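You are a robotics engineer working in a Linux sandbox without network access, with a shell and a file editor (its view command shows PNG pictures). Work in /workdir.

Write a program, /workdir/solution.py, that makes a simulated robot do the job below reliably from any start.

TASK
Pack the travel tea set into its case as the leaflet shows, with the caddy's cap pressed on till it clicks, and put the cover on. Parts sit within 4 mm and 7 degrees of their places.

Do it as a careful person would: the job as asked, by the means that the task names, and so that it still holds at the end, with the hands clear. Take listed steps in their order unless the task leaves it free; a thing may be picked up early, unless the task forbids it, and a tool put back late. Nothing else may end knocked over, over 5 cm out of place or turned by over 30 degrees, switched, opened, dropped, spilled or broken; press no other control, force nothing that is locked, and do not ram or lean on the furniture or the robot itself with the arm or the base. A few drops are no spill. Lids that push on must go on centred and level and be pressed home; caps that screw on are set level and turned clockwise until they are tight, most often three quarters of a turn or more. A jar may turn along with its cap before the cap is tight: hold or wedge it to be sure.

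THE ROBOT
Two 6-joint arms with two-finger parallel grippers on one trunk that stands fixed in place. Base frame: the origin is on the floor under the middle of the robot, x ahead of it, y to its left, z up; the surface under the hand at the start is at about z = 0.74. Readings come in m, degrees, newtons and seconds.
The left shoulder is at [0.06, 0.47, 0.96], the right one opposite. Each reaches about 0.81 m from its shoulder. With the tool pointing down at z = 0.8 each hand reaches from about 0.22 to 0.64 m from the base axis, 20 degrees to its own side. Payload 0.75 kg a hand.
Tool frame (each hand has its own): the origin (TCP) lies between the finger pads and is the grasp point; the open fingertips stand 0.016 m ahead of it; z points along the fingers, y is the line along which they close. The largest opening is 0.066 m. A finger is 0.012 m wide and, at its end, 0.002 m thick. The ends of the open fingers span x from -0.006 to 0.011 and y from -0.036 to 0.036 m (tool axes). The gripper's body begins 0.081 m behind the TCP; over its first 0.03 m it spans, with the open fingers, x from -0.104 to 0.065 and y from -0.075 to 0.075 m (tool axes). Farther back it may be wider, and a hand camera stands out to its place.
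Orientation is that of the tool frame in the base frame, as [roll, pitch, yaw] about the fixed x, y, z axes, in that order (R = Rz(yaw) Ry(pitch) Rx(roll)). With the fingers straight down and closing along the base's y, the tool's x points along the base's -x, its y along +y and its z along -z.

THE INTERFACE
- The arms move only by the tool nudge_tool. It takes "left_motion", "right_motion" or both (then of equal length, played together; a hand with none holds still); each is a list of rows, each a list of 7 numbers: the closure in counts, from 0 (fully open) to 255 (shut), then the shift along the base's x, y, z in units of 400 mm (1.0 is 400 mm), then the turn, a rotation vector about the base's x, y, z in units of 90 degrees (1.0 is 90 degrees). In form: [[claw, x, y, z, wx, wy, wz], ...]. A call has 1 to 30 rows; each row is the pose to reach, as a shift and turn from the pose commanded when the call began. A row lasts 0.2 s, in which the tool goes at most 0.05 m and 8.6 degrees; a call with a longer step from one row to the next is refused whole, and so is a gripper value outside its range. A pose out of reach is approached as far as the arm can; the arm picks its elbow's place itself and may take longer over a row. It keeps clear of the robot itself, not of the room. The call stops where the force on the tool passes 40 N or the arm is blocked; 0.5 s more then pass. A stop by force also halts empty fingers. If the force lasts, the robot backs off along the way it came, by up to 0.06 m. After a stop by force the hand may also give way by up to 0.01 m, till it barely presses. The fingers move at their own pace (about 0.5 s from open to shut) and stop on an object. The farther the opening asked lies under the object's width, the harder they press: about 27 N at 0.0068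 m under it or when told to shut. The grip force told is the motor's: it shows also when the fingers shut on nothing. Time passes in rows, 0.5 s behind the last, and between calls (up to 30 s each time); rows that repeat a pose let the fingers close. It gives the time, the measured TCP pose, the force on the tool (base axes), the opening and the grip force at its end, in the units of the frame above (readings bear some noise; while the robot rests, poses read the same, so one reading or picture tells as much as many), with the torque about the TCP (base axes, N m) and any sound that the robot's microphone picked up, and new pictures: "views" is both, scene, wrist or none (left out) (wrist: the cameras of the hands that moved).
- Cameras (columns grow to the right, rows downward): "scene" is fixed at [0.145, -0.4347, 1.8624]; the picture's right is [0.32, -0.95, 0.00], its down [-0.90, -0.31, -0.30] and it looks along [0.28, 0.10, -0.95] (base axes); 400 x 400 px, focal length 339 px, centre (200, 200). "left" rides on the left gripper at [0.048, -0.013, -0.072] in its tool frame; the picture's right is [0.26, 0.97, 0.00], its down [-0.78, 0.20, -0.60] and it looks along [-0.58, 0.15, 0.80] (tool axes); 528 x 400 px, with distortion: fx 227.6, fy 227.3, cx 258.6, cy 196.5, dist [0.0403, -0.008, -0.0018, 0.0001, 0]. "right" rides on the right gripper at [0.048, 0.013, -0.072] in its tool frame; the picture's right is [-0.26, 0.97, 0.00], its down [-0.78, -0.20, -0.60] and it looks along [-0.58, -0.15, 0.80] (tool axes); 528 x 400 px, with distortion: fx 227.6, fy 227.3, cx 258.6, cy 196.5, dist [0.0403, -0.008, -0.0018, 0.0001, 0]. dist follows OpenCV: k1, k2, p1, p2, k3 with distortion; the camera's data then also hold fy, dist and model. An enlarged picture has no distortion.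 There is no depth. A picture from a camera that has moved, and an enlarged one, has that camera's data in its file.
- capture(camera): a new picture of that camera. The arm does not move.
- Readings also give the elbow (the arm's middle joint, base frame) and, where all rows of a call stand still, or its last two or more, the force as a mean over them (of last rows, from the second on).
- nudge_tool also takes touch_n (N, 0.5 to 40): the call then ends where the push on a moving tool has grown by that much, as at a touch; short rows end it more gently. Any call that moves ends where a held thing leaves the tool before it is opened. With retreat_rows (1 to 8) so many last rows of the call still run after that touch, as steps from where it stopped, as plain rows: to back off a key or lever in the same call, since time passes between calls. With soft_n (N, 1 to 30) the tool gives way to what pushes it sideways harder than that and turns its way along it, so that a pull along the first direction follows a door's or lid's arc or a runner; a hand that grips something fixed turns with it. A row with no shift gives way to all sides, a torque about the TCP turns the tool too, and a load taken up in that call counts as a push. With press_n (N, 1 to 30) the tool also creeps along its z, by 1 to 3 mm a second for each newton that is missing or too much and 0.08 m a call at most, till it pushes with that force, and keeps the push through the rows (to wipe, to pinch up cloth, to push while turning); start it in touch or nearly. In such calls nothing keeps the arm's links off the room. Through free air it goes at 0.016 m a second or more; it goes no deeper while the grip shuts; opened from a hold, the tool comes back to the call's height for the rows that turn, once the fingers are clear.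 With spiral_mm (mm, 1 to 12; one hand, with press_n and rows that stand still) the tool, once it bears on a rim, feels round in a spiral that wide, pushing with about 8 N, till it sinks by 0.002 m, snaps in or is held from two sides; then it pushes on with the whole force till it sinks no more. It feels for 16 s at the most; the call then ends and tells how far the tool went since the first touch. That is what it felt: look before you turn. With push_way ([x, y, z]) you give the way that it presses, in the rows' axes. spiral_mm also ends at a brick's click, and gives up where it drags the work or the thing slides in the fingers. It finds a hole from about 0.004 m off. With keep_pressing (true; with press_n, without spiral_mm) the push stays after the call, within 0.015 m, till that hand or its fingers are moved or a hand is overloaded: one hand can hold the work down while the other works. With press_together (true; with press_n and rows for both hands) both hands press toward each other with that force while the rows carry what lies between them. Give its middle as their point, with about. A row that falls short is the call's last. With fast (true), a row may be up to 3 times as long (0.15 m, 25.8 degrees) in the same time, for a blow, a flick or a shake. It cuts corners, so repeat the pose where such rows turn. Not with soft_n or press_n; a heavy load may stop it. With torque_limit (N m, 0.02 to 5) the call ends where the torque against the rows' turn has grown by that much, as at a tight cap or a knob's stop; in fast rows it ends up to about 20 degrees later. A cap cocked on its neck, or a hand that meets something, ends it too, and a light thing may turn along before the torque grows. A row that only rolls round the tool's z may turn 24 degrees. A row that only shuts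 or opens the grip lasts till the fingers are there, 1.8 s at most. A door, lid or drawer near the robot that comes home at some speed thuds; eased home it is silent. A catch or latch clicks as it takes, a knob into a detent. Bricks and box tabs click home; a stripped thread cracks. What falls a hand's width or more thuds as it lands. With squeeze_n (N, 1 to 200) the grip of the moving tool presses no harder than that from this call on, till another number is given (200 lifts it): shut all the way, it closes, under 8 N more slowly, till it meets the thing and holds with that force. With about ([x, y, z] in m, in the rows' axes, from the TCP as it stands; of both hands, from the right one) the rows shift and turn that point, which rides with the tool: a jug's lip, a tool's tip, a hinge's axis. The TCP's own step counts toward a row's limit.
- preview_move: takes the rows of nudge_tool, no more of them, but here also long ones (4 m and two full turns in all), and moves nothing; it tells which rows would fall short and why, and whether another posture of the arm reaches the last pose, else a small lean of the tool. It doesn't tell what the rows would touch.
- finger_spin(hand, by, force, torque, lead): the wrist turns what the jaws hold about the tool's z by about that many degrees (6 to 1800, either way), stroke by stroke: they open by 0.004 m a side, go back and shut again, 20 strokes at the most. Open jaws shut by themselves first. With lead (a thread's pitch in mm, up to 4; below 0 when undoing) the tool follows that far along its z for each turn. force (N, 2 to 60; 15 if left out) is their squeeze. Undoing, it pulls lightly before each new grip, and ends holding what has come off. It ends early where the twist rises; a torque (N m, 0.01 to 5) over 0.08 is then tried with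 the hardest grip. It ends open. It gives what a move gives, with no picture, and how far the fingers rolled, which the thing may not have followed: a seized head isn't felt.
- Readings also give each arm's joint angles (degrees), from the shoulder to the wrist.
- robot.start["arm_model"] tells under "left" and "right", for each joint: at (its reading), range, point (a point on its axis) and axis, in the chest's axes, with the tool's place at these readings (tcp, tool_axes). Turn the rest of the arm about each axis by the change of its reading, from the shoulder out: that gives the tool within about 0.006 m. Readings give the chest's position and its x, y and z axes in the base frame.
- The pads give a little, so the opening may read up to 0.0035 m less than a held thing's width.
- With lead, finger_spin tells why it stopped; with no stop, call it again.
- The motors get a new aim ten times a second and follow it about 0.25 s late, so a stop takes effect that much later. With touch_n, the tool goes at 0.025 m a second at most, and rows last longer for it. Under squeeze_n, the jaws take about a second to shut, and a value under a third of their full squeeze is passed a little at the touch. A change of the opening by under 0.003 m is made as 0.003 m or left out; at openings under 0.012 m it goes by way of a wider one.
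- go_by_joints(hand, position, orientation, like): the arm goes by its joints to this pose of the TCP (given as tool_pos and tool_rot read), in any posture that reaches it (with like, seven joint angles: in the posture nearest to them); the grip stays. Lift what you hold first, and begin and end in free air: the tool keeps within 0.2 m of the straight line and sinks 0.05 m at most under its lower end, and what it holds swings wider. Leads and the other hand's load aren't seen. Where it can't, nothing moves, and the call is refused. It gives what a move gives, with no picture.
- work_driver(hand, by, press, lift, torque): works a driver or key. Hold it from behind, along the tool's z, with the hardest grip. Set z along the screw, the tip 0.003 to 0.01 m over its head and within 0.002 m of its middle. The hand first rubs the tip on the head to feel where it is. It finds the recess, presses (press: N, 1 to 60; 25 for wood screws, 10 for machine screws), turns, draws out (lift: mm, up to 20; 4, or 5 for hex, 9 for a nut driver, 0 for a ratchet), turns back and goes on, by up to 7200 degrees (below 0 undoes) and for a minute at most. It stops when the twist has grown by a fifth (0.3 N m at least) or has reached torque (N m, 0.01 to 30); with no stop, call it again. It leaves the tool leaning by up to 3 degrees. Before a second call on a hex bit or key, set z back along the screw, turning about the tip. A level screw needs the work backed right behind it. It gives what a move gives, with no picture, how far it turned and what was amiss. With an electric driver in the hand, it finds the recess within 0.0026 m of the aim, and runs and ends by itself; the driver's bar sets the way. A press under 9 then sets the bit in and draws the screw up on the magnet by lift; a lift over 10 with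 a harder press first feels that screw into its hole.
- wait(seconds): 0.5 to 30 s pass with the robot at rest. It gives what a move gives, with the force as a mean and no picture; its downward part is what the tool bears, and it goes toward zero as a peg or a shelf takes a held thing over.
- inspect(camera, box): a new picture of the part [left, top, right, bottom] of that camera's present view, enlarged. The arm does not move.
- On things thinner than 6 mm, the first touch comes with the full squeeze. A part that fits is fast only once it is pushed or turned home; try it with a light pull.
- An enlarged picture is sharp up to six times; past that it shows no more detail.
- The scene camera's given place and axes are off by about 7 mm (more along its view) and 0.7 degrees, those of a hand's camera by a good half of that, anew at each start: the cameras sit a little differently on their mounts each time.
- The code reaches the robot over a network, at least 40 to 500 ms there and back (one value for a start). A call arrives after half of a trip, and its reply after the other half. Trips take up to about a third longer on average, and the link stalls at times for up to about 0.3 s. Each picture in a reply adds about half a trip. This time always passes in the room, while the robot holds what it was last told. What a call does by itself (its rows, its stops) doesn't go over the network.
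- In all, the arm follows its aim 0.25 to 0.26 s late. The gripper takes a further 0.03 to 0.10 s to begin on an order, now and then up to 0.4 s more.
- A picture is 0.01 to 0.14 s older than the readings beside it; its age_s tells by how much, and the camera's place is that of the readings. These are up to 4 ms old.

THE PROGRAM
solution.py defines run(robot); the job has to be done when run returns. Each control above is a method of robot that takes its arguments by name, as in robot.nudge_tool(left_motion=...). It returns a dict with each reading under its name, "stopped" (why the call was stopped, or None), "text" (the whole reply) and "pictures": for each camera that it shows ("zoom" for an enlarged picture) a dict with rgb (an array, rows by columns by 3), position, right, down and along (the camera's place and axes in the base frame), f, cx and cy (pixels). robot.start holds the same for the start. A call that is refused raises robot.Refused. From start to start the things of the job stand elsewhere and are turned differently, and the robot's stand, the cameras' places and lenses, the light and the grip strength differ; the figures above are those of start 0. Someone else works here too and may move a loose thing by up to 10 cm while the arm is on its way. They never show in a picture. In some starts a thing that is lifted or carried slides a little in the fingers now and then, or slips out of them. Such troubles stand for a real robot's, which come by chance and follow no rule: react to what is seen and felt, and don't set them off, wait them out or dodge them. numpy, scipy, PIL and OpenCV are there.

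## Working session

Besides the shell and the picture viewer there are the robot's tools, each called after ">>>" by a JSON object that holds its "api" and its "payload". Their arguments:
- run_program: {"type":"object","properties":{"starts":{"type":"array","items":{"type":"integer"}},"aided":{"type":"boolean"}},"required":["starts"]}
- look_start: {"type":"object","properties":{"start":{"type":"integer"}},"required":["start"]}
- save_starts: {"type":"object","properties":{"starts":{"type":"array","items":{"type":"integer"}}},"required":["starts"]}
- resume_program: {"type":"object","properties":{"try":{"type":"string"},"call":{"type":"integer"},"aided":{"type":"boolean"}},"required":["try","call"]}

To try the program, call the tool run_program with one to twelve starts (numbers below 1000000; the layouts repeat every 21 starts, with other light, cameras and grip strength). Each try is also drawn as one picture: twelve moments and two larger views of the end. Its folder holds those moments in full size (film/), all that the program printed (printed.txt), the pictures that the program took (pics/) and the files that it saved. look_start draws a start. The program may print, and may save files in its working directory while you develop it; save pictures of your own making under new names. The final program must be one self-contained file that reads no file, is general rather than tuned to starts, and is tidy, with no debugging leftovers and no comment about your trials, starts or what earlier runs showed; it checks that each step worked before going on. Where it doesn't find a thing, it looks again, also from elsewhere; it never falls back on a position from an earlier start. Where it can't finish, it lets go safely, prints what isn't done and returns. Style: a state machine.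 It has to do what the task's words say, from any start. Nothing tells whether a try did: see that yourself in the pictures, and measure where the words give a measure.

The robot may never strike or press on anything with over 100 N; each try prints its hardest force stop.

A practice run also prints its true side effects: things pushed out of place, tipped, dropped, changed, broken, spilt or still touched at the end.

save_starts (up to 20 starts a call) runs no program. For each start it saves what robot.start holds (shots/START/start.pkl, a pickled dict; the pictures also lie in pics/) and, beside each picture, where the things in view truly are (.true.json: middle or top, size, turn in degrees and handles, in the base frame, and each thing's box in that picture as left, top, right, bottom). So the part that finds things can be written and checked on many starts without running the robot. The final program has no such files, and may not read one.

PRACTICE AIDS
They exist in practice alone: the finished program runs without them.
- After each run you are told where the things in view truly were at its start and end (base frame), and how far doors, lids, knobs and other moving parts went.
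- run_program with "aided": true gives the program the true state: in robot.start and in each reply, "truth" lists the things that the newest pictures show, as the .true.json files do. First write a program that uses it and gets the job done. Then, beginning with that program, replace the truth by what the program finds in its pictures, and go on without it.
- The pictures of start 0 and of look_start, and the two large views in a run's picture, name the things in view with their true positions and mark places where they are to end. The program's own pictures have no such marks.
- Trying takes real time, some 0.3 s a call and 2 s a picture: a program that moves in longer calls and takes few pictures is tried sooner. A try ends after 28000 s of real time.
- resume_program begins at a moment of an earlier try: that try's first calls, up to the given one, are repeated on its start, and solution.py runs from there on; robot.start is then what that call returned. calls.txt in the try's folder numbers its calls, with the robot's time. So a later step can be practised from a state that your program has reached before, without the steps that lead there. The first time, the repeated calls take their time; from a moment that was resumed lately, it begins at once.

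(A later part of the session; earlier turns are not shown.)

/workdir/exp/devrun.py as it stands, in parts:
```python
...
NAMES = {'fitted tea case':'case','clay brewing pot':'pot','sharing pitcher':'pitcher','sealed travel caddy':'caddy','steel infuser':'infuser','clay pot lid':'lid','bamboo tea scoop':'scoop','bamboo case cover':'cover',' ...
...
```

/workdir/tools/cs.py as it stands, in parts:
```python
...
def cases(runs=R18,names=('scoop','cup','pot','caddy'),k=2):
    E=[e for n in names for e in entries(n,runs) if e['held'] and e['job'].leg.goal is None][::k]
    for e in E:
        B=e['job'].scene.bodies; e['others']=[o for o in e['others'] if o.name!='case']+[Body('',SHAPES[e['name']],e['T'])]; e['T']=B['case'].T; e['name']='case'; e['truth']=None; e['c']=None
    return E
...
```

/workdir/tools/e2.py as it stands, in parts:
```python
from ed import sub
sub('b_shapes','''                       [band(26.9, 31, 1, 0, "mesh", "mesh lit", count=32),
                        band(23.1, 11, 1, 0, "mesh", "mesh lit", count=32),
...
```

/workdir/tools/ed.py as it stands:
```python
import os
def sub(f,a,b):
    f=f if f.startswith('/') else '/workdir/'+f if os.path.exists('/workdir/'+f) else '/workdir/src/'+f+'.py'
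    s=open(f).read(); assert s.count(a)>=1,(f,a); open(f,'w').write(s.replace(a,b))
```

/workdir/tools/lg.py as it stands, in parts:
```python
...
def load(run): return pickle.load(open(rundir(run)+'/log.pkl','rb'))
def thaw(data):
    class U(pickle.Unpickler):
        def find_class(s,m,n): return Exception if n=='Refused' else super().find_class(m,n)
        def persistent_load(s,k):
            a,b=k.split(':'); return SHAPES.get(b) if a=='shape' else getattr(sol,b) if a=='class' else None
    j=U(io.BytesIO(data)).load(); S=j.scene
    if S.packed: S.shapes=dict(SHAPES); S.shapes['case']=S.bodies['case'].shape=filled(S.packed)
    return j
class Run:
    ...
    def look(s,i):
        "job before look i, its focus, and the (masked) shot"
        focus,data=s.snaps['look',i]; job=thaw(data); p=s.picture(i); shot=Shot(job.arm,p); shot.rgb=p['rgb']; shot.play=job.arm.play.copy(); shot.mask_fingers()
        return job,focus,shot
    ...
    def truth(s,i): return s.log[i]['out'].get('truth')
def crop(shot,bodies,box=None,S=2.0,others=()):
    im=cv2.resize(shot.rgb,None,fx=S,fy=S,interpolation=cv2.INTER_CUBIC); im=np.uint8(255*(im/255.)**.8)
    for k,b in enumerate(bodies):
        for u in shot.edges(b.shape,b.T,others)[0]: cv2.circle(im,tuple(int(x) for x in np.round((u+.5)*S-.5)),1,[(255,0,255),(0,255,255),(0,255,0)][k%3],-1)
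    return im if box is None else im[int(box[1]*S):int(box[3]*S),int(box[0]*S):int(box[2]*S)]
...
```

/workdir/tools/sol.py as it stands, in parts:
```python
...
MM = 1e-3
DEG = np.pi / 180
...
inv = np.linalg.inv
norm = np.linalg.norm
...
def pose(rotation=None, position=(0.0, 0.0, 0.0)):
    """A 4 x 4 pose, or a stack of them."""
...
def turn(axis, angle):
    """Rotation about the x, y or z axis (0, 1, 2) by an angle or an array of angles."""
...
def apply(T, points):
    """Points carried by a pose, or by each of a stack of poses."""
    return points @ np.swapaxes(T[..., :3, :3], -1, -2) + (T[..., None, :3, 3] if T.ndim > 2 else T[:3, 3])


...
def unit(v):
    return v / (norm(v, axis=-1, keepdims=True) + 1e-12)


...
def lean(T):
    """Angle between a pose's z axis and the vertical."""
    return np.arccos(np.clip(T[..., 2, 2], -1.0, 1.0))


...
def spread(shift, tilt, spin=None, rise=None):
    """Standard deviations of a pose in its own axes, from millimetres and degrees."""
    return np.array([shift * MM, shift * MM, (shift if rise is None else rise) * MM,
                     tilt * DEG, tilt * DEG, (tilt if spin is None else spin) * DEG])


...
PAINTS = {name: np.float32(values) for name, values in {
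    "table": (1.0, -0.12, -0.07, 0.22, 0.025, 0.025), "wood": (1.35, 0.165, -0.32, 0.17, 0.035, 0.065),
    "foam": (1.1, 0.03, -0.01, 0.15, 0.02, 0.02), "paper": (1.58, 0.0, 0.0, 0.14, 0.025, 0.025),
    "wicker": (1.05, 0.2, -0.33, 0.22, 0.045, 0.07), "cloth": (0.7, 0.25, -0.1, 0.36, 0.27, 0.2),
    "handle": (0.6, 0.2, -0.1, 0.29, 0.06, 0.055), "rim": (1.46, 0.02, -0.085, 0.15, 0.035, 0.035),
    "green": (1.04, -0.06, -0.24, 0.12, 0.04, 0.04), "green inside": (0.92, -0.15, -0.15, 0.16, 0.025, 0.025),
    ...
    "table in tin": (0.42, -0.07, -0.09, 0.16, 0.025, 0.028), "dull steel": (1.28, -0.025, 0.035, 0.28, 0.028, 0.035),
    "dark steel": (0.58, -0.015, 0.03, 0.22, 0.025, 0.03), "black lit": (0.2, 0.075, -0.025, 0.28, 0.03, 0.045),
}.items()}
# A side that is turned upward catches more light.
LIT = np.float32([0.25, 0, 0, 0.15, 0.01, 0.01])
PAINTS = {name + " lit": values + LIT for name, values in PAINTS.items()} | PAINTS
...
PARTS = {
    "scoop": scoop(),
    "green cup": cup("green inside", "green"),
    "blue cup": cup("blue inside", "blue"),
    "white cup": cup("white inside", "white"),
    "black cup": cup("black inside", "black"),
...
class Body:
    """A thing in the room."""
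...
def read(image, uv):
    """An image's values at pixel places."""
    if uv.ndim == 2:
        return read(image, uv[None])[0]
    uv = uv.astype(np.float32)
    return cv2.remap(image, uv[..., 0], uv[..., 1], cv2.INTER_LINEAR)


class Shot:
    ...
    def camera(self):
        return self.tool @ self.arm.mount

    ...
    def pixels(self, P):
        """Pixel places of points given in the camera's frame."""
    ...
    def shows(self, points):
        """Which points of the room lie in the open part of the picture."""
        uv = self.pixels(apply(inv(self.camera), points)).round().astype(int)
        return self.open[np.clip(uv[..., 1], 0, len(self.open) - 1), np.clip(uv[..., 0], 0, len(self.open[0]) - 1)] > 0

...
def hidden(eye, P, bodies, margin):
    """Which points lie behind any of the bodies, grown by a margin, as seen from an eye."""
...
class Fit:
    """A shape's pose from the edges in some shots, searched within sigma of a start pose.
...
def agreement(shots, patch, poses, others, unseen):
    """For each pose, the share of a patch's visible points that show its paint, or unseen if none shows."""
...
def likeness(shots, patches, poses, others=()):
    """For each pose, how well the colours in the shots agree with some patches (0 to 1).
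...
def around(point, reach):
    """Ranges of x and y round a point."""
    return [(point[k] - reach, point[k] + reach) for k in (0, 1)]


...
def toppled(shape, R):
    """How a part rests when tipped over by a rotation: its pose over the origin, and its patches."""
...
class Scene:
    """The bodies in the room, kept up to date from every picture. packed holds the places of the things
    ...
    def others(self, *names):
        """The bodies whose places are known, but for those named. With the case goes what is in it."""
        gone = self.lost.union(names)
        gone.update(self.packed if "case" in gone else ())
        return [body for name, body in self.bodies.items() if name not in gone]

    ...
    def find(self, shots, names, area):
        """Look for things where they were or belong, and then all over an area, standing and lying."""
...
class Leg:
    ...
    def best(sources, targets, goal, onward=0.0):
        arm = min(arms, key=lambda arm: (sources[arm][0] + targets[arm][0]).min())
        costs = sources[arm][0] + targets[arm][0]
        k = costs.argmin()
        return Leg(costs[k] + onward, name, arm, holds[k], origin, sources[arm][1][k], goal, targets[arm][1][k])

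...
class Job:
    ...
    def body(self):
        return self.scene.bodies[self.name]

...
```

```bash
cd /workdir/tools; export OMP_NUM_THREADS=1; cat > b5.py <<'EOF'
# b5.py RUN NAME: lying cases of a part: true pose, patch agreement, colours
from lg import *
def searches(d,name):
    R=Run(d); keys=[k for k in R.snaps if k[0]=='state']
    for a,b in zip(keys,keys[1:]):
        if a[2]!='search': continue
        j=thaw(R.snaps[a])
        if j.name!=name: continue
        looks=[k[1] for k in R.snaps if k[0]=='look' and a[1]<k[1]<=b[1] and k[1] in R.files]
        if not looks: continue
        ts=[t for i in looks for t in R.truth(i) or [] if (NAMES.get(t['name'])==name or 'cup' in name and t['name']=='tasting cup') and t['tilt']>40]
        yield R,a,b,j,looks,(ts[-1] if ts else None)
if __name__=='__main__':
  name=sys.argv[2]; shp=PARTS[name]; ims=[]; data=collections.defaultdict(list)
  for d in sorted(glob.glob('../runs/%s*'%sys.argv[1])):
    d=os.path.basename(d); n=0
    for R,a,b,j,looks,t in searches(d,name):
        if t is None: continue
        S=thaw(R.snaps[b]).scene; T=S.bodies[name].T
        print(d,a[1],len(looks),t and (t['centre'],t['tilt']),'LOST' if name in S.lost else ((apply(T,shp.middle)-(t['centre'] if t else 0))/MM,round(lean(T)/DEG)),flush=True)
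        if len(looks)>4 or n: continue
        n+=1
        shots=[R.look(i)[2] for i in looks]; S.lost.add(name); others=S.others(name); best=None
        for az in np.arange(0,360,15):
            Rm=turn(2,az*DEG)@turn(0,t['tilt']*DEG); T=pose(Rm,np.array(t['centre'])-Rm@shp.middle)
            f=Fit(shots,shp,T,spread(2.5,5),others,pose(None,t['centre']))
            if best is None or f.support>best[0].support: best=(f,az)
        f,az=best; T=f.T; pt=toppled(shp,T[:3,:3])[1]
        print('    sup %.2f n %d'%(f.support,f.count),(apply(f.T,shp.middle)-t['centre'])/MM,'lean %.0f'%(lean(f.T)/DEG),[(p[2][0],round(float(agreement(shots,p,T[None],others,.45)[0]),2)) for p in pt],'like %.2f'%likeness(shots,pt,T[None],others)[0],flush=True)
        for s in shots:
          for k,(P,N,_) in enumerate(shp.patches[:-1]):
            W=apply(T,P); nn=N@T[:3,:3].T; v=unit(s.camera[:3,3]-W); fa=(nn*v).sum(1); ok=(fa>.3)&s.shows(W)&~hidden(s.camera[:3,3],W,others,1.5*MM)
            c=read(s.colour,s.pixels(apply(inv(s.camera),W)))
            if f.support>.68: data[_[0]]+=list(c[ok])
        for s in (shots+shots)[:3]:
            c=s.pixels(apply(inv(s.camera),np.array(t['centre'])[None]))[0].astype(int); c=np.clip(c,[45,45],[528-45,400-45])
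            ims.append(crop(s,[Body('i',shp,f.T)],(c[0]-45,c[1]-45,c[0]+45,c[1]+45),2,others))
  for k,v in data.items(): print(k,len(v),np.percentile(v,[10,50,90],axis=0).T.round(2).tolist(),'paint',PAINTS[k+' lit'])
  n=9; ims+= [np.zeros_like(ims[0])]*(-len(ims)%n)
  cv2.imwrite('../out/%s.png'%(sys.argv[3:] or ['m1'])[0],np.vstack([np.hstack(ims[i:i+n]) for i in range(0,len(ims),n)])[...,::-1])
EOF
(python b5.py 044 'blue cup' m1; python b5.py 043 'white cup' m3 | grep -v "^043" ) > ../out/a.txt & (python b5.py 044 pitcher m2;  python b5.py 043 'green cup' m4 | grep -v "^043"); wait; cat ../out/a.txt
```

```text
044_start10 304 3 ([0.658, -0.02, 0.766], 92) LOST
    sup 0.90 n 74 [-0.06  3.63  1.13] lean 90 [('cream lit', 0.49), ('rim lit', 0.45), ('cream inside lit', 0.45), ('table', 0.46)] like 0.45
044_start10 311 17 ([0.658, -0.02, 0.766], 92) LOST
044_start10 348 3 ([0.658, -0.02, 0.766], 92) LOST
044_start10 357 17 ([0.658, -0.02, 0.766], 92) LOST
044_start10 393 3 ([0.658, -0.02, 0.766], 92) LOST
044_start10 402 17 ([0.658, -0.02, 0.766], 92) LOST
044_start2 287 3 ([0.523, -0.363, 0.784], 52) (array([ 4.5 , -7.1 ,  0.38]), 51)
    sup 0.88 n 278 [ 3.94 -6.65  2.27] lean 52 [('cream lit', 0.71), ('rim lit', 0.93), ('cream inside lit', 0.92), ('table', 0.45)] like 0.72
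044_start4 181 3 ([0.441, 0.005, 0.769], 96) LOST
    sup 0.75 n 180 [-1.61  3.67  3.06] lean 99 [('cream lit', 0.36), ('rim lit', 0.45), ('cream inside lit', 0.45), ('table', 0.62)] like 0.46
044_start4 188 17 ([0.441, 0.005, 0.769], 96) LOST
044_start4 225 3 ([0.441, 0.005, 0.769], 96) LOST
044_start4 234 17 ([0.441, 0.005, 0.769], 96) (array([ 1.28,  0.49, -1.63]), 95)
044_start5 245 3 ([0.468, -0.118, 0.783], 57) (array([3.44, 3.46, 0.62]), 57)
    sup 0.87 n 301 [3.14 3.71 0.14] lean 57 [('cream lit', 0.78), ('rim lit', 0.95), ('cream inside lit', 0.93), ('table', 0.55)] like 0.78
044_start51 287 3 ([0.181, -0.829, 0.027], 92) LOST
    sup 0.82 n 93 [-4.16  0.98  0.31] lean 92 [('cream lit', 0.48), ('rim lit', 0.3), ('cream inside lit', 0.62), ('table', 0.36)] like 0.39
044_start51 297 17 ([0.181, -0.829, 0.027], 92) LOST
044_start51 337 3 ([0.181, -0.829, 0.027], 92) LOST
044_start51 344 17 ([0.181, -0.829, 0.027], 92) LOST
044_start51 383 3 ([0.181, -0.829, 0.027], 92) LOST
044_start51 390 17 ([0.181, -0.829, 0.027], 92) LOST
044_start62 174 3 ([0.342, -0.019, 0.766], 92) (array([-1.47, -5.07,  1.21]), 85)
    sup 0.85 n 173 [-0.71 -1.37  0.37] lean 91 [('cream lit', 0.74), ('rim lit', 0.45), ('cream inside lit', 0.45), ('table', 0.83)] like 0.59
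cream inside 34 [[0.16, 0.71, 1.08], [0.03, 0.06, 0.07], [-0.2, -0.14, -0.11]] paint [ 0.93  0.05 -0.17  0.39  0.03  0.05]
rim 70 [[0.64, 1.37, 1.57], [0.04, 0.05, 0.12], [-0.18, -0.1, -0.08]] paint [ 1.71  0.02 -0.09  0.3   0.05  0.05]
cream 132 [[1.05, 1.53, 1.67], [-0.0, 0.04, 0.07], [-0.18, -0.14, -0.12]] paint [ 1.44  0.09 -0.21  0.27  0.04  0.04]
    sup 0.78 n 156 [ 6.06 -4.27  4.06] lean 62 [('green lit', 0.54), ('rim lit', 0.71), ('green inside lit', 0.67), ('table', 0.74)] like 0.65
    sup 0.77 n 233 [-1.9   1.27  2.68] lean 65 [('green lit', 0.36), ('rim lit', 0.45), ('green inside lit', 0.45), ('table', 0.9)] like 0.50
    sup 0.74 n 187 [-1.6   3.88 -0.35] lean 63 [('green lit', 0.05), ('rim lit', 0.78), ('green inside lit', 0.02), ('table', 0.75)] like 0.20
    sup 0.82 n 226 [-2.56  0.1   2.68] lean 65 [('green lit', 0.29), ('rim lit', 0.45), ('green inside lit', 0.45), ('table', 0.81)] like 0.47
    sup 0.74 n 209 [-3.04  4.75  2.57] lean 106 [('green lit', 0.18), ('rim lit', 0.45), ('green inside lit', 0.45), ('table', 0.45)] like 0.36
    sup 0.74 n 132 [-0.5   2.55 -5.07] lean 175 [('green lit', 0.4), ('rim lit', 0.45), ('green inside lit', 0.45), ('table', 0.81)] like 0.50
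    sup 0.88 n 253 [3.37 1.54 1.72] lean 63 [('green lit', 0.45), ('rim lit', 0.83), ('green inside lit', 0.85), ('table', 0.95)] like 0.74
    sup 0.78 n 266 [1.16 0.13 3.29] lean 64 [('green lit', 0.25), ('rim lit', 0.91), ('green inside lit', 0.92), ('table', 0.76)] like 0.63
    sup 0.80 n 257 [ 0.03 -1.02  0.8 ] lean 42 [('green lit', 0.17), ('rim lit', 0.94), ('green inside lit', 0.92), ('table', 0.45)] like 0.51
green inside 67 [[0.02, 0.87, 1.24], [-0.16, -0.14, 0.18], [-0.18, -0.13, -0.1]] paint [ 1.17 -0.15 -0.15  0.31  0.04  0.04]
rim 135 [[1.15, 1.39, 1.7], [-0.05, -0.01, 0.03], [-0.13, -0.1, -0.06]] paint [ 1.71  0.02 -0.09  0.3   0.05  0.05]
green 236 [[0.69, 1.5, 1.68], [-0.18, -0.15, -0.02], [-0.18, -0.12, -0.08]] paint [ 1.29 -0.06 -0.24  0.27  0.05  0.05]
044_start1 123 3 ([0.343, 0.006, 0.76], 64) (array([-29.22, -90.01,  -3.5 ]), 0)
    sup 0.82 n 158 [ 0.69 -2.29  1.67] lean 63 [('blue lit', 0.21), ('rim lit', 0.81), ('blue inside lit', 0.48), ('table', 0.94)] like 0.50
044_start10 115 3 ([0.36, 0.02, 0.768], 64) (array([1.2 , 1.67, 0.44]), 65)
    sup 0.75 n 251 [-0.37  3.23  4.29] lean 65 [('blue lit', 0.26), ('rim lit', 0.64), ('blue inside lit', 0.96), ('table', 0.88)] like 0.61
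044_start2 108 3 ([0.41, 0.077, 0.768], 64) (array([ 8.  , -2.92,  1.04]), 64)
    sup 0.71 n 269 [ 8.26 -1.89  0.8 ] lean 64 [('blue lit', 0.22), ('rim lit', 0.49), ('blue inside lit', 0.89), ('table', 0.84)] like 0.53
044_start5 58 3 ([0.275, 0.101, 0.76], 64) (array([99.79, 26.84,  4.5 ]), 0)
    sup 0.92 n 45 [ 0.33  3.72 -0.37] lean 62 [('blue lit', 0.1), ('rim lit', 0.82), ('blue inside lit', 0.83), ('table', 0.77)] like 0.49
044_start51 72 3 ([0.386, 0.011, 0.76], 64) (array([ 2.62, -1.34,  1.47]), 64)
    sup 0.79 n 252 [ 1.94 -1.3   3.43] lean 64 [('blue lit', 0.16), ('rim lit', 0.78), ('blue inside lit', 0.88), ('table', 0.9)] like 0.57
044_start53 121 3 ([0.327, -0.104, 0.76], 64) LOST
    sup 0.75 n 211 [ 1.2  -0.94  1.44] lean 65 [('blue lit', 0.17), ('rim lit', 0.45), ('blue inside lit', 0.45), ('table', 0.95)] like 0.43
044_start53 128 3 ([0.327, -0.104, 0.76], 64) (array([ 6.69, -4.01,  5.77]), 62)
044_start57 58 3 ([0.343, -0.075, 0.76], 64) LOST
    sup 0.89 n 208 [2.57 1.93 1.16] lean 64 [('blue lit', 0.17), ('rim lit', 0.45), ('blue inside lit', 0.45), ('table', 0.89)] like 0.42
044_start57 66 17 ([0.343, -0.075, 0.76], 64) (array([3.14, 0.74, 0.06]), 64)
044_start8 115 3 ([0.369, 0.085, 0.768], 64) LOST
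    sup 0.72 n 259 [1.62 6.13 4.62] lean 64 [('blue lit', 0.26), ('rim lit', 0.44), ('blue inside lit', 0.92), ('table', 0.85)] like 0.55
044_start8 123 17 ([0.369, 0.085, 0.768], 64) LOST
044_start8 160 3 ([0.369, 0.085, 0.768], 64) LOST
044_start8 167 3 ([0.369, 0.085, 0.768], 64) LOST
blue inside 83 [[0.62, 0.89, 1.14], [-0.08, -0.03, 0.0], [-0.02, 0.01, 0.06]] paint [ 1.15 -0.05  0.03  0.3   0.02  0.03]
rim 163 [[0.97, 1.27, 1.49], [-0.04, 0.0, 0.08], [-0.13, -0.06, 0.02]] paint [ 1.71  0.02 -0.09  0.3   0.05  0.05]
blue 211 [[0.6, 0.83, 1.48], [-0.44, -0.37, 0.0], [-0.0, 0.45, 0.51]] paint [ 0.67 -0.06  0.21  0.32  0.09  0.09]
    sup 0.85 n 253 [ 0.58 -1.78 -0.18] lean 63 [('white lit', 0.8), ('rim lit', 0.85), ('white inside lit', 0.83), ('table', 0.88)] like 0.83
    sup 0.77 n 217 [ 4.4  -3.12  3.33] lean 65 [('white lit', 0.77), ('rim lit', 0.45), ('white inside lit', 0.45), ('table', 0.92)] like 0.62
    sup 0.72 n 272 [-0.25  2.56  0.26] lean 63 [('white lit', 0.85), ('rim lit', 0.85), ('white inside lit', 0.91), ('table', 0.95)] like 0.88
    sup 0.84 n 93 [-1.77  1.89  1.72] lean 64 [('white lit', 0.18), ('rim lit', 0.73), ('white inside lit', 0.05), ('table', 0.83)] like 0.28
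    sup 0.91 n 214 [-1.98 -0.55 -0.66] lean 64 [('white lit', 0.85), ('rim lit', 0.89), ('white inside lit', 0.91), ('table', 0.89)] like 0.88
    sup 0.84 n 276 [-6.5   4.71  2.86] lean 65 [('white lit', 0.73), ('rim lit', 0.88), ('white inside lit', 0.89), ('table', 0.93)] like 0.85
    sup 0.67 n 278 [-0.29  1.49  1.15] lean 65 [('white lit', 0.65), ('rim lit', 0.92), ('white inside lit', 0.96), ('table', 0.89)] like 0.84
    sup 0.71 n 173 [-0.37  0.12 -2.28] lean 178 [('white lit', 0.83), ('rim lit', 0.45), ('white inside lit', 0.45), ('table', 0.95)] like 0.63
    sup 0.86 n 275 [3.18 1.23 1.18] lean 63 [('white lit', 0.72), ('rim lit', 0.85), ('white inside lit', 0.93), ('table', 0.94)] like 0.85
    sup 0.64 n 279 [1.28 0.35 2.5 ] lean 53 [('white lit', 0.84), ('rim lit', 0.61), ('white inside lit', 0.88), ('table', 0.74)] like 0.76
white inside 62 [[-0.5, 0.89, 1.19], [-0.04, -0.02, 0.1], [-0.04, 0.0, 0.02]] paint [ 1.2   0.   -0.02  0.31  0.02  0.03]
rim 122 [[1.11, 1.32, 1.57], [-0.03, -0.0, 0.04], [-0.09, -0.05, -0.03]] paint [ 1.71  0.02 -0.09  0.3   0.05  0.05]
white 206 [[1.16, 1.61, 1.77], [-0.04, -0.02, 0.02], [-0.06, -0.02, 0.02]] paint [ 1.33  0.04 -0.09  0.29  0.06  0.06]
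```

```bash
cd /workdir/tools; export OMP_NUM_THREADS=1; cat > b6.py <<'EOF'
# b6.py: cache all lying cases (true pose), colour by rise
from b5 import *
jobs=[a.split(':') for a in sys.argv[2:]]; cases=[]
for run,name in jobs:
  shp=PARTS[name]; data=collections.defaultdict(list)
  for d in sorted(glob.glob('../runs/%s*'%run)):
    d=os.path.basename(d)
    for R,a,b,j,looks,t in searches(d,name):
        if t is None or len(looks)>4 or t['centre'][2]<.7: continue
        S=thaw(R.snaps[b]).scene
        shots=[R.look(i)[2] for i in looks]; S.lost.add(name); others=S.others(name); best=None
        for az in np.arange(0,360,15):
            Rm=turn(2,az*DEG)@turn(0,t['tilt']*DEG); T=pose(Rm,np.array(t['centre'])-Rm@shp.middle)
            f=Fit(shots,shp,T,spread(2.5,5),others,pose(None,t['centre']))
            if best is None or f.support>best[0].support: best=(f,az)
        T=best[0].T
        if best[0].support<.68: break
        cases.append((name,d,a,b,looks,T,t))
        for s in shots:
          for k,(P,N,_) in enumerate(shp.patches[:-1]):
            W=apply(T,P); nn=N@T[:3,:3].T; v=unit(s.camera[:3,3]-W); fa=(nn*v).sum(1); ok=(fa>.35)&s.shows(W)&~hidden(s.camera[:3,3],W,others,1.5*MM)
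            c=read(s.colour,s.pixels(apply(inv(s.camera),W)))
            data[_[0]]+=list(np.c_[c,nn[:,2]][ok])
        break
  for k,v in data.items():
    v=np.array(v)
    for lo,hi in ((-1,.3),(.3,.6),(.6,1.1)) if 'inside' not in k and k!='rim' else ((-1,1.1),):
        m=(v[:,3]>=lo)&(v[:,3]<hi) if len(v) else np.zeros(0,bool)
        if m.sum()>5: print(name,'|',k,lo,m.sum(),np.percentile(v[m,:3],[16,50,84],axis=0).T.round(2).tolist(),flush=True)
pickle.dump(cases,open('../out/cases%s.pkl'%sys.argv[1],'wb'))
EOF
python b6.py A '044:blue cup' '043:white cup' 044:caddy '044:black cup' > ../out/a.txt & python b6.py B 044:pitcher '043:green cup' 042:pot '043:black cup' 042:lid; wait; cat ../out/a.txt
```

```text
pitcher | cream inside -1 24 [[0.41, 0.77, 1.07], [0.03, 0.06, 0.07], [-0.16, -0.14, -0.12]]
pitcher | rim -1 48 [[1.26, 1.39, 1.52], [0.04, 0.04, 0.05], [-0.11, -0.1, -0.08]]
pitcher | cream -1 12 [[0.96, 1.3, 1.46], [0.03, 0.04, 0.06], [-0.19, -0.15, -0.14]]
pitcher | cream 0.3 33 [[1.31, 1.43, 1.59], [0.03, 0.04, 0.06], [-0.17, -0.14, -0.13]]
pitcher | cream 0.6 68 [[1.5, 1.6, 1.67], [-0.0, 0.04, 0.06], [-0.16, -0.14, -0.12]]
green cup | green inside -1 67 [[0.48, 0.87, 1.19], [-0.16, -0.14, -0.12], [-0.17, -0.13, -0.11]]
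green cup | rim -1 134 [[1.21, 1.39, 1.64], [-0.04, -0.01, 0.02], [-0.12, -0.1, -0.07]]
green cup | green -1 47 [[0.81, 1.08, 1.32], [-0.18, -0.15, -0.12], [-0.2, -0.16, -0.11]]
green cup | green 0.3 49 [[1.38, 1.48, 1.59], [-0.18, -0.15, -0.13], [-0.17, -0.12, -0.1]]
green cup | green 0.6 120 [[1.46, 1.59, 1.69], [-0.17, -0.15, -0.1], [-0.14, -0.12, -0.07]]
black cup | black inside -1 59 [[-0.6, -0.31, 0.1], [0.17, 0.23, 0.26], [-0.25, -0.2, -0.12]]
black cup | rim -1 117 [[0.96, 1.15, 1.35], [-0.01, 0.02, 0.04], [-0.11, -0.09, -0.06]]
black cup | black -1 19 [[-0.11, 0.04, 0.27], [-0.08, -0.03, 0.12], [-0.11, -0.05, -0.04]]
black cup | black 0.3 44 [[-0.16, -0.01, 0.24], [0.03, 0.08, 0.1], [-0.07, -0.03, 0.01]]
black cup | black 0.6 107 [[0.11, 0.25, 0.5], [0.03, 0.07, 0.09], [-0.05, -0.01, 0.02]]
blue cup | blue inside -1 73 [[0.71, 0.86, 1.03], [-0.07, -0.02, -0.0], [-0.01, 0.01, 0.05]]
blue cup | rim -1 138 [[1.05, 1.28, 1.45], [-0.03, 0.0, 0.04], [-0.09, -0.06, 0.0]]
blue cup | blue -1 23 [[0.45, 0.63, 0.87], [-0.41, -0.31, 0.0], [0.13, 0.39, 0.45]]
blue cup | blue 0.3 53 [[0.61, 0.74, 1.04], [-0.44, -0.38, -0.04], [0.2, 0.46, 0.5]]
blue cup | blue 0.6 120 [[0.73, 0.85, 1.02], [-0.43, -0.39, -0.22], [0.35, 0.47, 0.5]]
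white cup | white inside -1 56 [[0.67, 0.88, 1.12], [-0.03, -0.02, 0.0], [-0.01, 0.0, 0.02]]
white cup | rim -1 112 [[1.16, 1.31, 1.48], [-0.02, -0.0, 0.03], [-0.07, -0.05, -0.04]]
white cup | white -1 30 [[1.04, 1.36, 1.46], [-0.04, -0.01, 0.04], [-0.09, -0.05, -0.01]]
white cup | white 0.3 41 [[1.44, 1.56, 1.63], [-0.03, -0.01, 0.01], [-0.04, -0.02, 0.02]]
white cup | white 0.6 117 [[1.56, 1.66, 1.77], [-0.03, -0.02, -0.0], [-0.04, -0.01, 0.02]]
caddy | foil -1 16 [[0.53, 0.58, 0.6], [-0.05, -0.05, -0.04], [-0.44, -0.43, -0.41]]
caddy | foil 0.3 32 [[0.63, 0.68, 0.84], [0.11, 0.13, 0.14], [-0.46, -0.42, -0.39]]
caddy | label -1 32 [[-0.06, 0.05, 0.18], [0.86, 0.99, 1.04], [-0.22, -0.18, -0.15]]
caddy | label 0.3 34 [[0.21, 0.34, 0.42], [0.95, 1.04, 1.08], [-0.22, -0.18, -0.13]]
caddy | label 0.6 111 [[0.41, 0.52, 0.67], [0.88, 0.98, 1.05], [-0.16, -0.12, -0.07]]
black cup | black inside -1 37 [[-0.62, -0.39, 0.35], [0.1, 0.23, 0.26], [-0.21, -0.17, -0.03]]
black cup | rim -1 80 [[0.96, 1.14, 1.3], [0.0, 0.02, 0.05], [-0.12, -0.07, -0.06]]
black cup | black -1 15 [[-0.1, 0.32, 1.1], [-0.05, 0.02, 0.08], [-0.13, -0.07, -0.04]]
black cup | black 0.3 41 [[-0.09, 0.1, 0.42], [0.03, 0.08, 0.1], [-0.07, -0.04, -0.01]]
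black cup | black 0.6 98 [[0.12, 0.29, 0.92], [0.0, 0.06, 0.09], [-0.04, -0.01, 0.03]]
```

```bash
cd /workdir; grep -h "DROP.* pot \|DROP.* lid " runs/0[2-4]*/trace.txt | grep -o "DROP [0-9]* [a-z]* .*" | awk '{print $3, $NF}' | sort | uniq -c | sort -k2,2 -k1,1nr | head -n 40; grep -l "DROP.* pot .*, \([4-9][0-9]\|1[0-9][0-9]\))\]" runs/0[2-4]*/trace.txt
```

```text
     10 lid 0)]
      1 lid 140)]
      1 lid 179)]
     25 pot 0)]
      3 pot 180)]
      2 pot 16)]
      1 pot 14)]
      1 pot 25)]
      1 pot 27)]
      1 pot 6)]
runs/027_start15/trace.txt
runs/027_start6/trace.txt
runs/029_start215/trace.txt
```

```bash
cd /workdir/tools; export OMP_NUM_THREADS=1; cat > b7.py <<'EOF'
# b7.py A|B: replay cached searches
from b5 import *
cases=pickle.load(open('../out/cases%s.pkl'%sys.argv[1],'rb')); tot=collections.defaultdict(list)
for name,d,a,b,looks,T0,t in cases:
    R=Run(d); j=thaw(R.snaps[a]); shp=PARTS[name]
    shots=[R.look(i)[2] for i in looks]; S=thaw(R.snaps[b]).scene; S.bodies[name].T=j.scene.bodies[name].T
    area=around(j.body.middle,.16); seen=[]; j0=Scene.judge
    def judge(s,shots,name,T):
        r=j0(s,shots,name,T); seen.append((r[0],norm(apply(r[1],shp.middle)-t['centre'])/MM,lean(r[1])/DEG)); return r
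    Scene.judge=judge; t0=time.time(); S.find(shots,[name],area); Scene.judge=j0; T=S.bodies[name].T
    seen.sort(reverse=True); ok=name not in S.lost and norm(apply(T,shp.middle)-t['centre'])<.013 and abs(lean(T)/DEG-t['tilt'])<12
    near=max([s[0] for s in seen if s[1]<13 and abs(s[2]-t['tilt'])<12],default=0); far=max([s for s in seen if s[1]>=13 or abs(s[2]-t['tilt'])>=12],default=(0,0,0))
    tot[name].append((ok,near,far[0]))
    if not ok or far[0]>.28 or near<.42: print(name,d,a[1],t['tilt'],'OK' if ok else 'LOST' if name in S.lost else 'WRONG','near %.2f'%near,'far',np.round(far,2),'dist %.0f'%(norm((j.body.middle-t['centre'])[:2])/MM),flush=True)
for k,v in tot.items(): print(k,len(v),np.mean(v,0))
EOF
python - <<'EOF'
from ed import *
sub('b_shapes','''    "dark steel": (0.58, -0.015, 0.03, 0.22, 0.025, 0.03), "black lit": (0.2, 0.075, -0.025, 0.28, 0.03, 0.045),
}.items()}
# A side that is turned upward catches more light.
''','''    "dark steel": (0.58, -0.015, 0.03, 0.22, 0.025, 0.03), "rim lit": (1.33, 0.01, -0.08, 0.26, 0.04, 0.04),
    "green lit": (1.45, -0.15, -0.125, 0.25, 0.03, 0.04), "blue lit": (0.8, -0.38, 0.45, 0.22, 0.08, 0.09),
    "white lit": (1.55, -0.015, -0.025, 0.22, 0.025, 0.035), "black lit": (0.2, 0.075, -0.025, 0.28, 0.03, 0.045),
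    "cream lit": (1.5, 0.04, -0.145, 0.2, 0.025, 0.03), "label lit": (0.4, 0.98, -0.15, 0.25, 0.11, 0.065),
}.items()}
# A side that is turned upward catches more light, and less of the wood's colour.
''')
EOF
python b7.py A > ../out/a.txt & python b7.py B; wait; cat ../out/a.txt
```

```text
pitcher 044_start10 304 92 OK near 0.40 far [ 0.25 16.57 75.99] dist 120
pitcher 044_start4 181 96 OK near 0.38 far [ 0.3   3.56 79.92] dist 60
pitcher 044_start62 174 92 OK near 0.46 far [ 0.34  5.45 59.69] dist 63
green cup 043_start49 229 64 WRONG near 0.00 far [ 0.6  87.05 64.2 ] dist 88
green cup 043_start51 119 105 LOST near 0.00 far [  0.   203.68   0.04] dist 32
green cup 043_start53 183 168 LOST near 0.00 far [  0.27 220.65  75.11] dist 93
black cup 043_start49 60 64 OK near 0.54 far [  0.28 111.08  90.07] dist 45
black cup 043_start57 176 64 OK near 0.41 far [ 0.29  7.8  91.93] dist 61
lid 042_start31 254 179 WRONG near 0.00 far [ 0.48 14.45  0.97] dist 39
lid 042_start38 212 140 WRONG near 0.00 far [ 0.37 14.4  30.85] dist 38
pitcher 5 [1.   0.45 0.18]
green cup 9 [0.67 0.36 0.1 ]
black cup 6 [1.   0.55 0.13]
lid 2 [0.   0.   0.43]
blue cup 044_start1 123 64 WRONG near 0.00 far [ 0.49 95.17  0.06] dist 88
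blue cup 044_start5 58 64 WRONG near 0.00 far [  0.63 103.49   0.12] dist 109
blue cup 044_start53 121 64 OK near 0.42 far [  0.35 114.51  12.81] dist 49
white cup 043_start49 170 64 WRONG near 0.00 far [  0.5  202.48   0.09] dist 193
white cup 043_start53 57 180 OK near 0.37 far [  0.32 175.46 163.16] dist 69
caddy 044_start2 191 66 OK near 0.40 far [  0.31  16.92 114.79] dist 34
caddy 044_start49 222 118 OK near 0.38 far [ 0.32 11.44 60.68] dist 93
caddy 044_start5 180 90 OK near 0.40 far [ 0.36 14.29 89.56] dist 47
caddy 044_start51 225 90 OK near 0.34 far [ 0.15 17.79 75.34] dist 38
caddy 044_start60 267 90 WRONG near 0.34 far [ 0.41 15.33 89.54] dist 66
black cup 044_start5 117 64 WRONG near 0.00 far [  0.59 125.7    0.07] dist 120
black cup 044_start51 138 64 OK near 0.42 far [  0.28   4.84 110.72] dist 62
blue cup 8 [0.75 0.37 0.21]
white cup 8 [0.88 0.51 0.1 ]
caddy 6 [0.83 0.39 0.29]
black cup 6 [0.83 0.41 0.25]
```

```bash
cd /workdir/tools; export OMP_NUM_THREADS=1; grep -A40 "DROP.*green" ../runs/043_start51/trace.txt | grep -E "DROP|^==|search" | head -n 8;  grep -A60 "DROP.*green" ../runs/043_start53/trace.txt | grep -E "DROP|^==|search" | head; cat > b8.py <<'EOF'
from b5 import *
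ims=[]
for name,d,a,b,looks,T,t in pickle.load(open('../out/casesB.pkl','rb'))+pickle.load(open('../out/casesA.pkl','rb')):
    if (name,d) not in (('green cup','043_start51'),('green cup','043_start53'),('caddy','044_start60'),('pitcher','044_start10'),('pitcher','044_start4'),('caddy','044_start51')): continue
    R=Run(d); shp=PARTS[name]; shots=[R.look(i)[2] for i in looks]; S=thaw(R.snaps[b]).scene; S.lost.add(name); others=S.others(name); pt=toppled(shp,T[:3,:3])[1]
    print(name,d,t['centre'],t['tilt'],[(p[2][0],round(float(agreement(shots,p,T[None],others,.45)[0]),2)) for p in pt],'like %.2f'%likeness(shots,pt,T[None],others)[0],'judge',S.judge(shots,name,T)[0])
    for s in (shots+shots)[:3]:
        c=s.pixels(apply(inv(s.camera),np.array(t['centre'])[None]))[0].astype(int); c=np.clip(c,[65,65],[528-65,400-65])
        ims.append(crop(s,[Body('i',shp,T)],(c[0]-65,c[1]-65,c[0]+65,c[1]+65),2,others))
n=6; cv2.imwrite('../out/m1.png',np.vstack([np.hstack(ims[i:i+n]) for i in range(0,len(ims),n)])[...,::-1])
EOF
python b8.py
```

```text
   DROP 118 green cup way let go at [0.434, -0.077, 0.853] tilt 56 -> []
119 search green cup w=0.0 f=[ -6.2 -14.1   2.6]
127 search green cup w=66.1 f=[-10.6  -7.7  -1. ]
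== green cup right cost 21.7 tilt 43/38 [0.43, -0.016, 0.764] t=373 cpu=99 wall=583
== green cup right cost 21.9 tilt 40/38 [0.43, -0.016, 0.764] t=414 cpu=112 wall=635
   DROP 182 green cup way let go at [0.489, -0.043, 0.857] tilt 53 -> []
183 search green cup w=0.0 f=[-2.  -1.   0.6]
== green cup right cost 21.3 tilt 44/38 [0.358, 0.078, 0.772] t=432 cpu=150 wall=756
== green cup right cost 0.2 tilt 9/9 seat t=490 cpu=152 wall=815
== black cup left cost 3.0 tilt 0/0 [0.31, -0.015, 0.74] t=532 cpu=155 wall=872
   DROP 262 black cup way let go at [0.322, 0.006, 0.852] tilt 54 -> []
263 search black cup w=0.0 f=[-5.5  3.8  1.9]
== black cup right cost 5.3 tilt 43/40 seat t=594 cpu=172 wall=946
278 search black cup w=63.0 f=[-1.8 -2.   3.2]
pitcher 044_start10 [0.658, -0.02, 0.766] 92 [('cream lit', 0.74), ('rim lit', 0.45), ('cream inside lit', 0.45), ('table', 0.46)] like 0.51 judge 0.4027083605906008
pitcher 044_start4 [0.441, 0.005, 0.769] 96 [('cream lit', 0.71), ('rim lit', 0.45), ('cream inside lit', 0.45), ('table', 0.62)] like 0.54 judge 0.3766203310161807
green cup 043_start51 [0.451, -0.104, 0.777] 105 [('green lit', 0.85), ('rim lit', 0.45), ('green inside lit', 0.45), ('table', 0.45)] like 0.53 judge 0.33966631335736575
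green cup 043_start53 [0.414, 0.011, 0.761] 168 [('green lit', 0.47), ('rim lit', 0.45), ('green inside lit', 0.45), ('table', 0.81)] like 0.52 judge 0.34036976269594243
caddy 044_start51 [0.481, -0.03, 0.762] 90 [('label lit', 0.87), ('label lit', 0.87), ('foil lit', 0.19), ('steel lit', 0.3), ('table', 0.89)] like 0.53 judge 0.33147586803771084
caddy 044_start60 [0.385, 0.037, 0.77] 90 [('label lit', 0.81), ('label lit', 0.85), ('foil lit', 0.43), ('steel lit', 0.14), ('table', 0.75)] like 0.51 judge 0.330478802534314
```

View /workdir/out/m1.png

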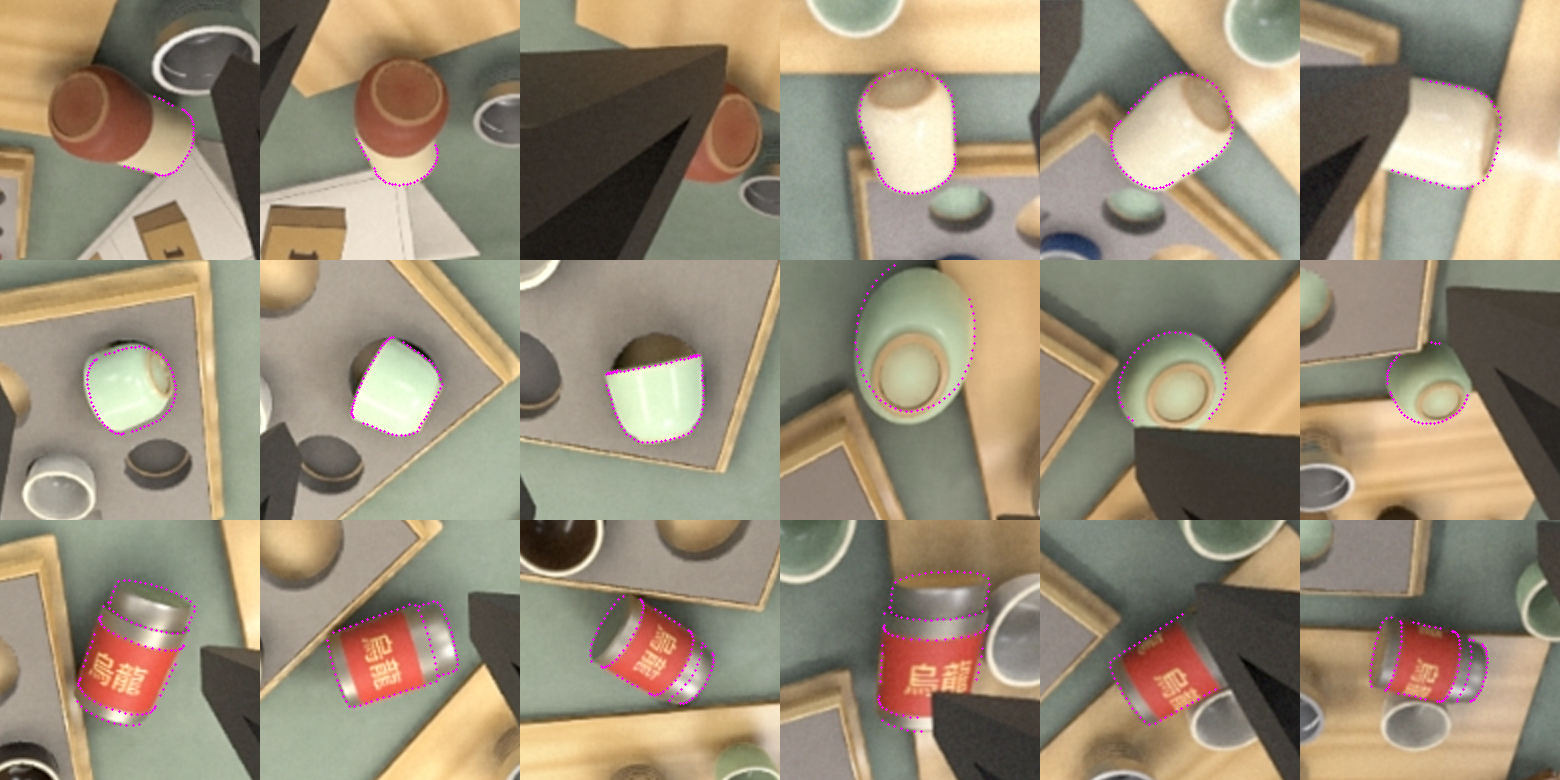

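```bash
cd /workdir/tools; export OMP_NUM_THREADS=1; cat > b9.py <<'EOF'
from b5 import *
for name,d,a,b,looks,T,t in pickle.load(open('../out/casesB.pkl','rb')):
    if (name,d) not in (('green cup','043_start51'),('green cup','043_start53')): continue
    R=Run(d); shp=PARTS[name]; shots=[R.look(i)[2] for i in looks]; S=thaw(R.snaps[b]).scene; S.lost.add(name); j=thaw(R.snaps[a]); S.bodies[name].T=j.scene.bodies[name].T
    print(d,S.lost,[(b.name,round(norm(b.middle-t['centre'])/MM)) for b in S.others(name) if norm(b.middle-t['centre'])<.1])
    p0=sol.peaks
    def peaks(shots,patches,poses,count,apart,others=()):
        r=p0(shots,patches,poses,count,apart,others); mid=apply(poses,shp.middle); near=norm(mid[:,:2]-t['centre'][:2],axis=1)<.012
        print('  lean',round(lean(poses[0])/DEG),len(poses),near.sum(),'best near',near.any() and likeness(shots,patches,poses[near]).max().round(2),'in all',near.any() and likeness(shots,patches,poses)[near].max().round(2),[(round(s,2),round(norm(apply(T,shp.middle)-t['centre'])/MM)) for s,T in r]); return r
    sol.peaks=peaks
    S.find(shots,[name],around(j.body.middle,.16)); sol.peaks=p0
EOF
python b9.py
```

```text
043_start51 {'green cup'} [('white cup', 91)]Traceback (most recent call last):
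  File "/workdir/tools/b9.py", line 11, in <module>
    S.find(shots,[name],around(j.body.middle,.16)); sol.peaks=p0
    ~~~~~~^^^^^^^^^^^^^^^^^^^^^^^^^^^^^^^^^^^^^^^^
  File "/workdir/tools/sol.py", line 1301, in find
    for entry in self.candidates(shots, name, area, tilt * DEG)]
                 ~~~~~~~~~~~~~~~^^^^^^^^^^^^^^^^^^^^^^^^^^^^^^^
  File "/workdir/tools/sol.py", line 1286, in candidates
    for score, T in peaks(shots, patches, poses @ rest, 8 if tilt else 4, apart, self.others(name)):
                    ~~~~~^^^^^^^^^^^^^^^^^^^^^^^^^^^^^^^^^^^^^^^^^^^^^^^^^^^^^^^^^^^^^^^^^^^^^^^^^^
  File "/workdir/tools/b9.py", line 8, in peaks
    r=p0(shots,patches,poses,count,apart,others); mid=apply(poses,shp.middle); near=norm(mid[:,:2]-t['centre'][:2],axis=1)<.012
                                                                                         ~~~~~~~~~^~~~~~~~~~~~~~~~
ValueError: operands could not be broadcast together with shapes (1996,2,3) (2,) 
```

```bash
cd /workdir/tools; export OMP_NUM_THREADS=1; sed -i 's/mid=apply(poses,shp.middle);/mid=apply(poses,shp.middle[None])[:,0];/' b9.py; python b9.py; sed -n 1,160p ../src/a_core.py | grep -A4 "def apply"
```

```text
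043_start51 {'green cup'} [('white cup', 91)]
  lean 0 1996 9 best near 0.23 in all 0.0 [(np.float64(0.31), 186), (np.float64(0.26), 161), (np.float64(0.26), 136), (np.float64(0.25), 198)]
  lean 55 17946 72 best near 0.66 in all 0.66 [(np.float64(0.69), 11), (np.float64(0.65), 148), (np.float64(0.65), 136), (np.float64(0.62), 124), (np.float64(0.62), 157), (np.float64(0.62), 122), (np.float64(0.62), 156), (np.float64(0.61), 139)]
  lean 90 17946 72 best near 0.63 in all 0.0 [(np.float64(0.68), 147), (np.float64(0.63), 140), (np.float64(0.63), 107), (np.float64(0.63), 132), (np.float64(0.63), 120), (np.float64(0.63), 102), (np.float64(0.63), 123), (np.float64(0.62), 146)]
  lean 180 997 4 best near 0.5 in all 0.0 [(np.float64(0.63), 123), (np.float64(0.63), 139), (np.float64(0.63), 98), (np.float64(0.62), 126), (np.float64(0.62), 141), (np.float64(0.62), 156), (np.float64(0.62), 96), (np.float64(0.62), 176)]
043_start53 {'green cup'} [('infuser', 97)]
  lean 0 1894 9 best near 0.24 in all 0.24 [(np.float64(0.36), 97), (np.float64(0.31), 237), (np.float64(0.29), 15), (np.float64(0.24), 103)]
  lean 55 17046 72 best near 0.46 in all 0.0 [(np.float64(0.61), 167), (np.float64(0.6), 221), (np.float64(0.6), 176), (np.float64(0.59), 112), (np.float64(0.59), 214), (np.float64(0.59), 196), (np.float64(0.59), 134), (np.float64(0.59), 77)]
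  lean 90 17046 72 best near 0.51 in all 0.0 [(np.float64(0.62), 118), (np.float64(0.61), 155), (np.float64(0.61), 88), (np.float64(0.61), 160), (np.float64(0.61), 117), (np.float64(0.6), 200), (np.float64(0.6), 215), (np.float64(0.59), 226)]
  lean 180 947 4 best near 0.56 in all 0.56 [(np.float64(0.62), 130), (np.float64(0.61), 106), (np.float64(0.61), 153), (np.float64(0.6), 133), (np.float64(0.6), 225), (np.float64(0.6), 164), (np.float64(0.6), 188), (np.float64(0.59), 76)]
def apply(T, points):
    """Points carried by a pose, or by each of a stack of poses."""
    return points @ np.swapaxes(T[..., :3, :3], -1, -2) + (T[..., None, :3, 3] if T.ndim > 2 else T[:3, 3])
```

```bash
cd /workdir/tools; export OMP_NUM_THREADS=1; cat > b10.py <<'EOF'
from b5 import *
cases=[c for c in pickle.load(open('../out/casesB.pkl','rb')) if c[0]=='green cup' and c[1]!='043_start49']
P=[(1.29,-0.06,-0.24,0.27,0.05,0.05),(1.52,-0.15,-0.135,0.16,0.03,0.025),(1.45,-0.155,-0.15,0.22,0.03,0.025),(1.55,-0.15,-0.14,0.18,0.035,0.035),(1.42,-0.15,-0.17,0.25,0.04,0.035),(1.5,-0.15,-0.16,0.2,0.04,0.04)]
for p in P[int(sys.argv[1])::2]:
  PAINTS['green lit']=np.float32(p); out=[]
  for name,d,a,b,looks,T0,t in cases:
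    R=Run(d); j=thaw(R.snaps[a]); shp=PARTS[name]
    shots=[R.look(i)[2] for i in looks]; S=thaw(R.snaps[b]).scene; S.bodies[name].T=j.scene.bodies[name].T
    area=around(j.body.middle,.16); seen=[]; j0=Scene.judge
    def judge(s,shots,name,T):
        r=j0(s,shots,name,T); seen.append((r[0],norm(apply(r[1],shp.middle)-t['centre'])/MM,lean(r[1])/DEG)); return r
    Scene.judge=judge; t0=time.time(); S.find(shots,[name],area); Scene.judge=j0; T=S.bodies[name].T
    near=max([s[0] for s in seen if s[1]<13 and abs(s[2]-t['tilt'])<12],default=0); far=max([s[0] for s in seen if s[1]>=13 or abs(s[2]-t['tilt'])>=12],default=0)
    out.append('%d:%.2f/%.2f(%d)'%(t['tilt'],near,far,time.time()-t0))
  print(p,*out,flush=True)
EOF
python b10.py 0 > ../out/a.txt & python b10.py 1; wait; cat ../out/a.txt
```

```text
(1.52, -0.15, -0.135, 0.16, 0.03, 0.025) 64:0.50/0.26(3) 64:0.41/0.28(10) 65:0.44/0.00(4) 105:0.39/0.30(12) 168:0.28/0.00(12) 64:0.67/0.00(2) 64:0.59/0.00(4) 41:0.58/0.00(2)
(1.55, -0.15, -0.14, 0.18, 0.035, 0.035) 64:0.52/0.27(3) 64:0.42/0.27(4) 65:0.44/0.00(5) 105:0.40/0.31(15) 168:0.28/0.00(13) 64:0.68/0.00(3) 64:0.59/0.00(4) 41:0.59/0.00(4)
(1.5, -0.15, -0.16, 0.2, 0.04, 0.04) 64:0.53/0.25(4) 64:0.42/0.27(4) 65:0.45/0.00(4) 105:0.40/0.31(16) 168:0.31/0.22(10) 64:0.68/0.00(2) 64:0.59/0.00(3) 41:0.59/0.00(2)
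(1.29, -0.06, -0.24, 0.27, 0.05, 0.05) 64:0.47/0.23(3) 64:0.28/0.26(10) 65:0.33/0.24(11) 105:0.00/0.22(12) 168:0.34/0.00(10) 64:0.58/0.00(2) 64:0.42/0.00(6) 41:0.35/0.30(16)
(1.45, -0.155, -0.15, 0.22, 0.03, 0.025) 64:0.51/0.25(5) 64:0.41/0.29(14) 65:0.44/0.00(5) 105:0.37/0.30(16) 168:0.32/0.00(13) 64:0.67/0.00(3) 64:0.58/0.00(3) 41:0.57/0.00(3)
(1.42, -0.15, -0.17, 0.25, 0.04, 0.035) 64:0.53/0.25(3) 64:0.38/0.29(10) 65:0.44/0.00(4) 105:0.37/0.31(10) 168:0.36/0.22(9) 64:0.68/0.00(2) 64:0.58/0.00(3) 41:0.57/0.00(3)
```

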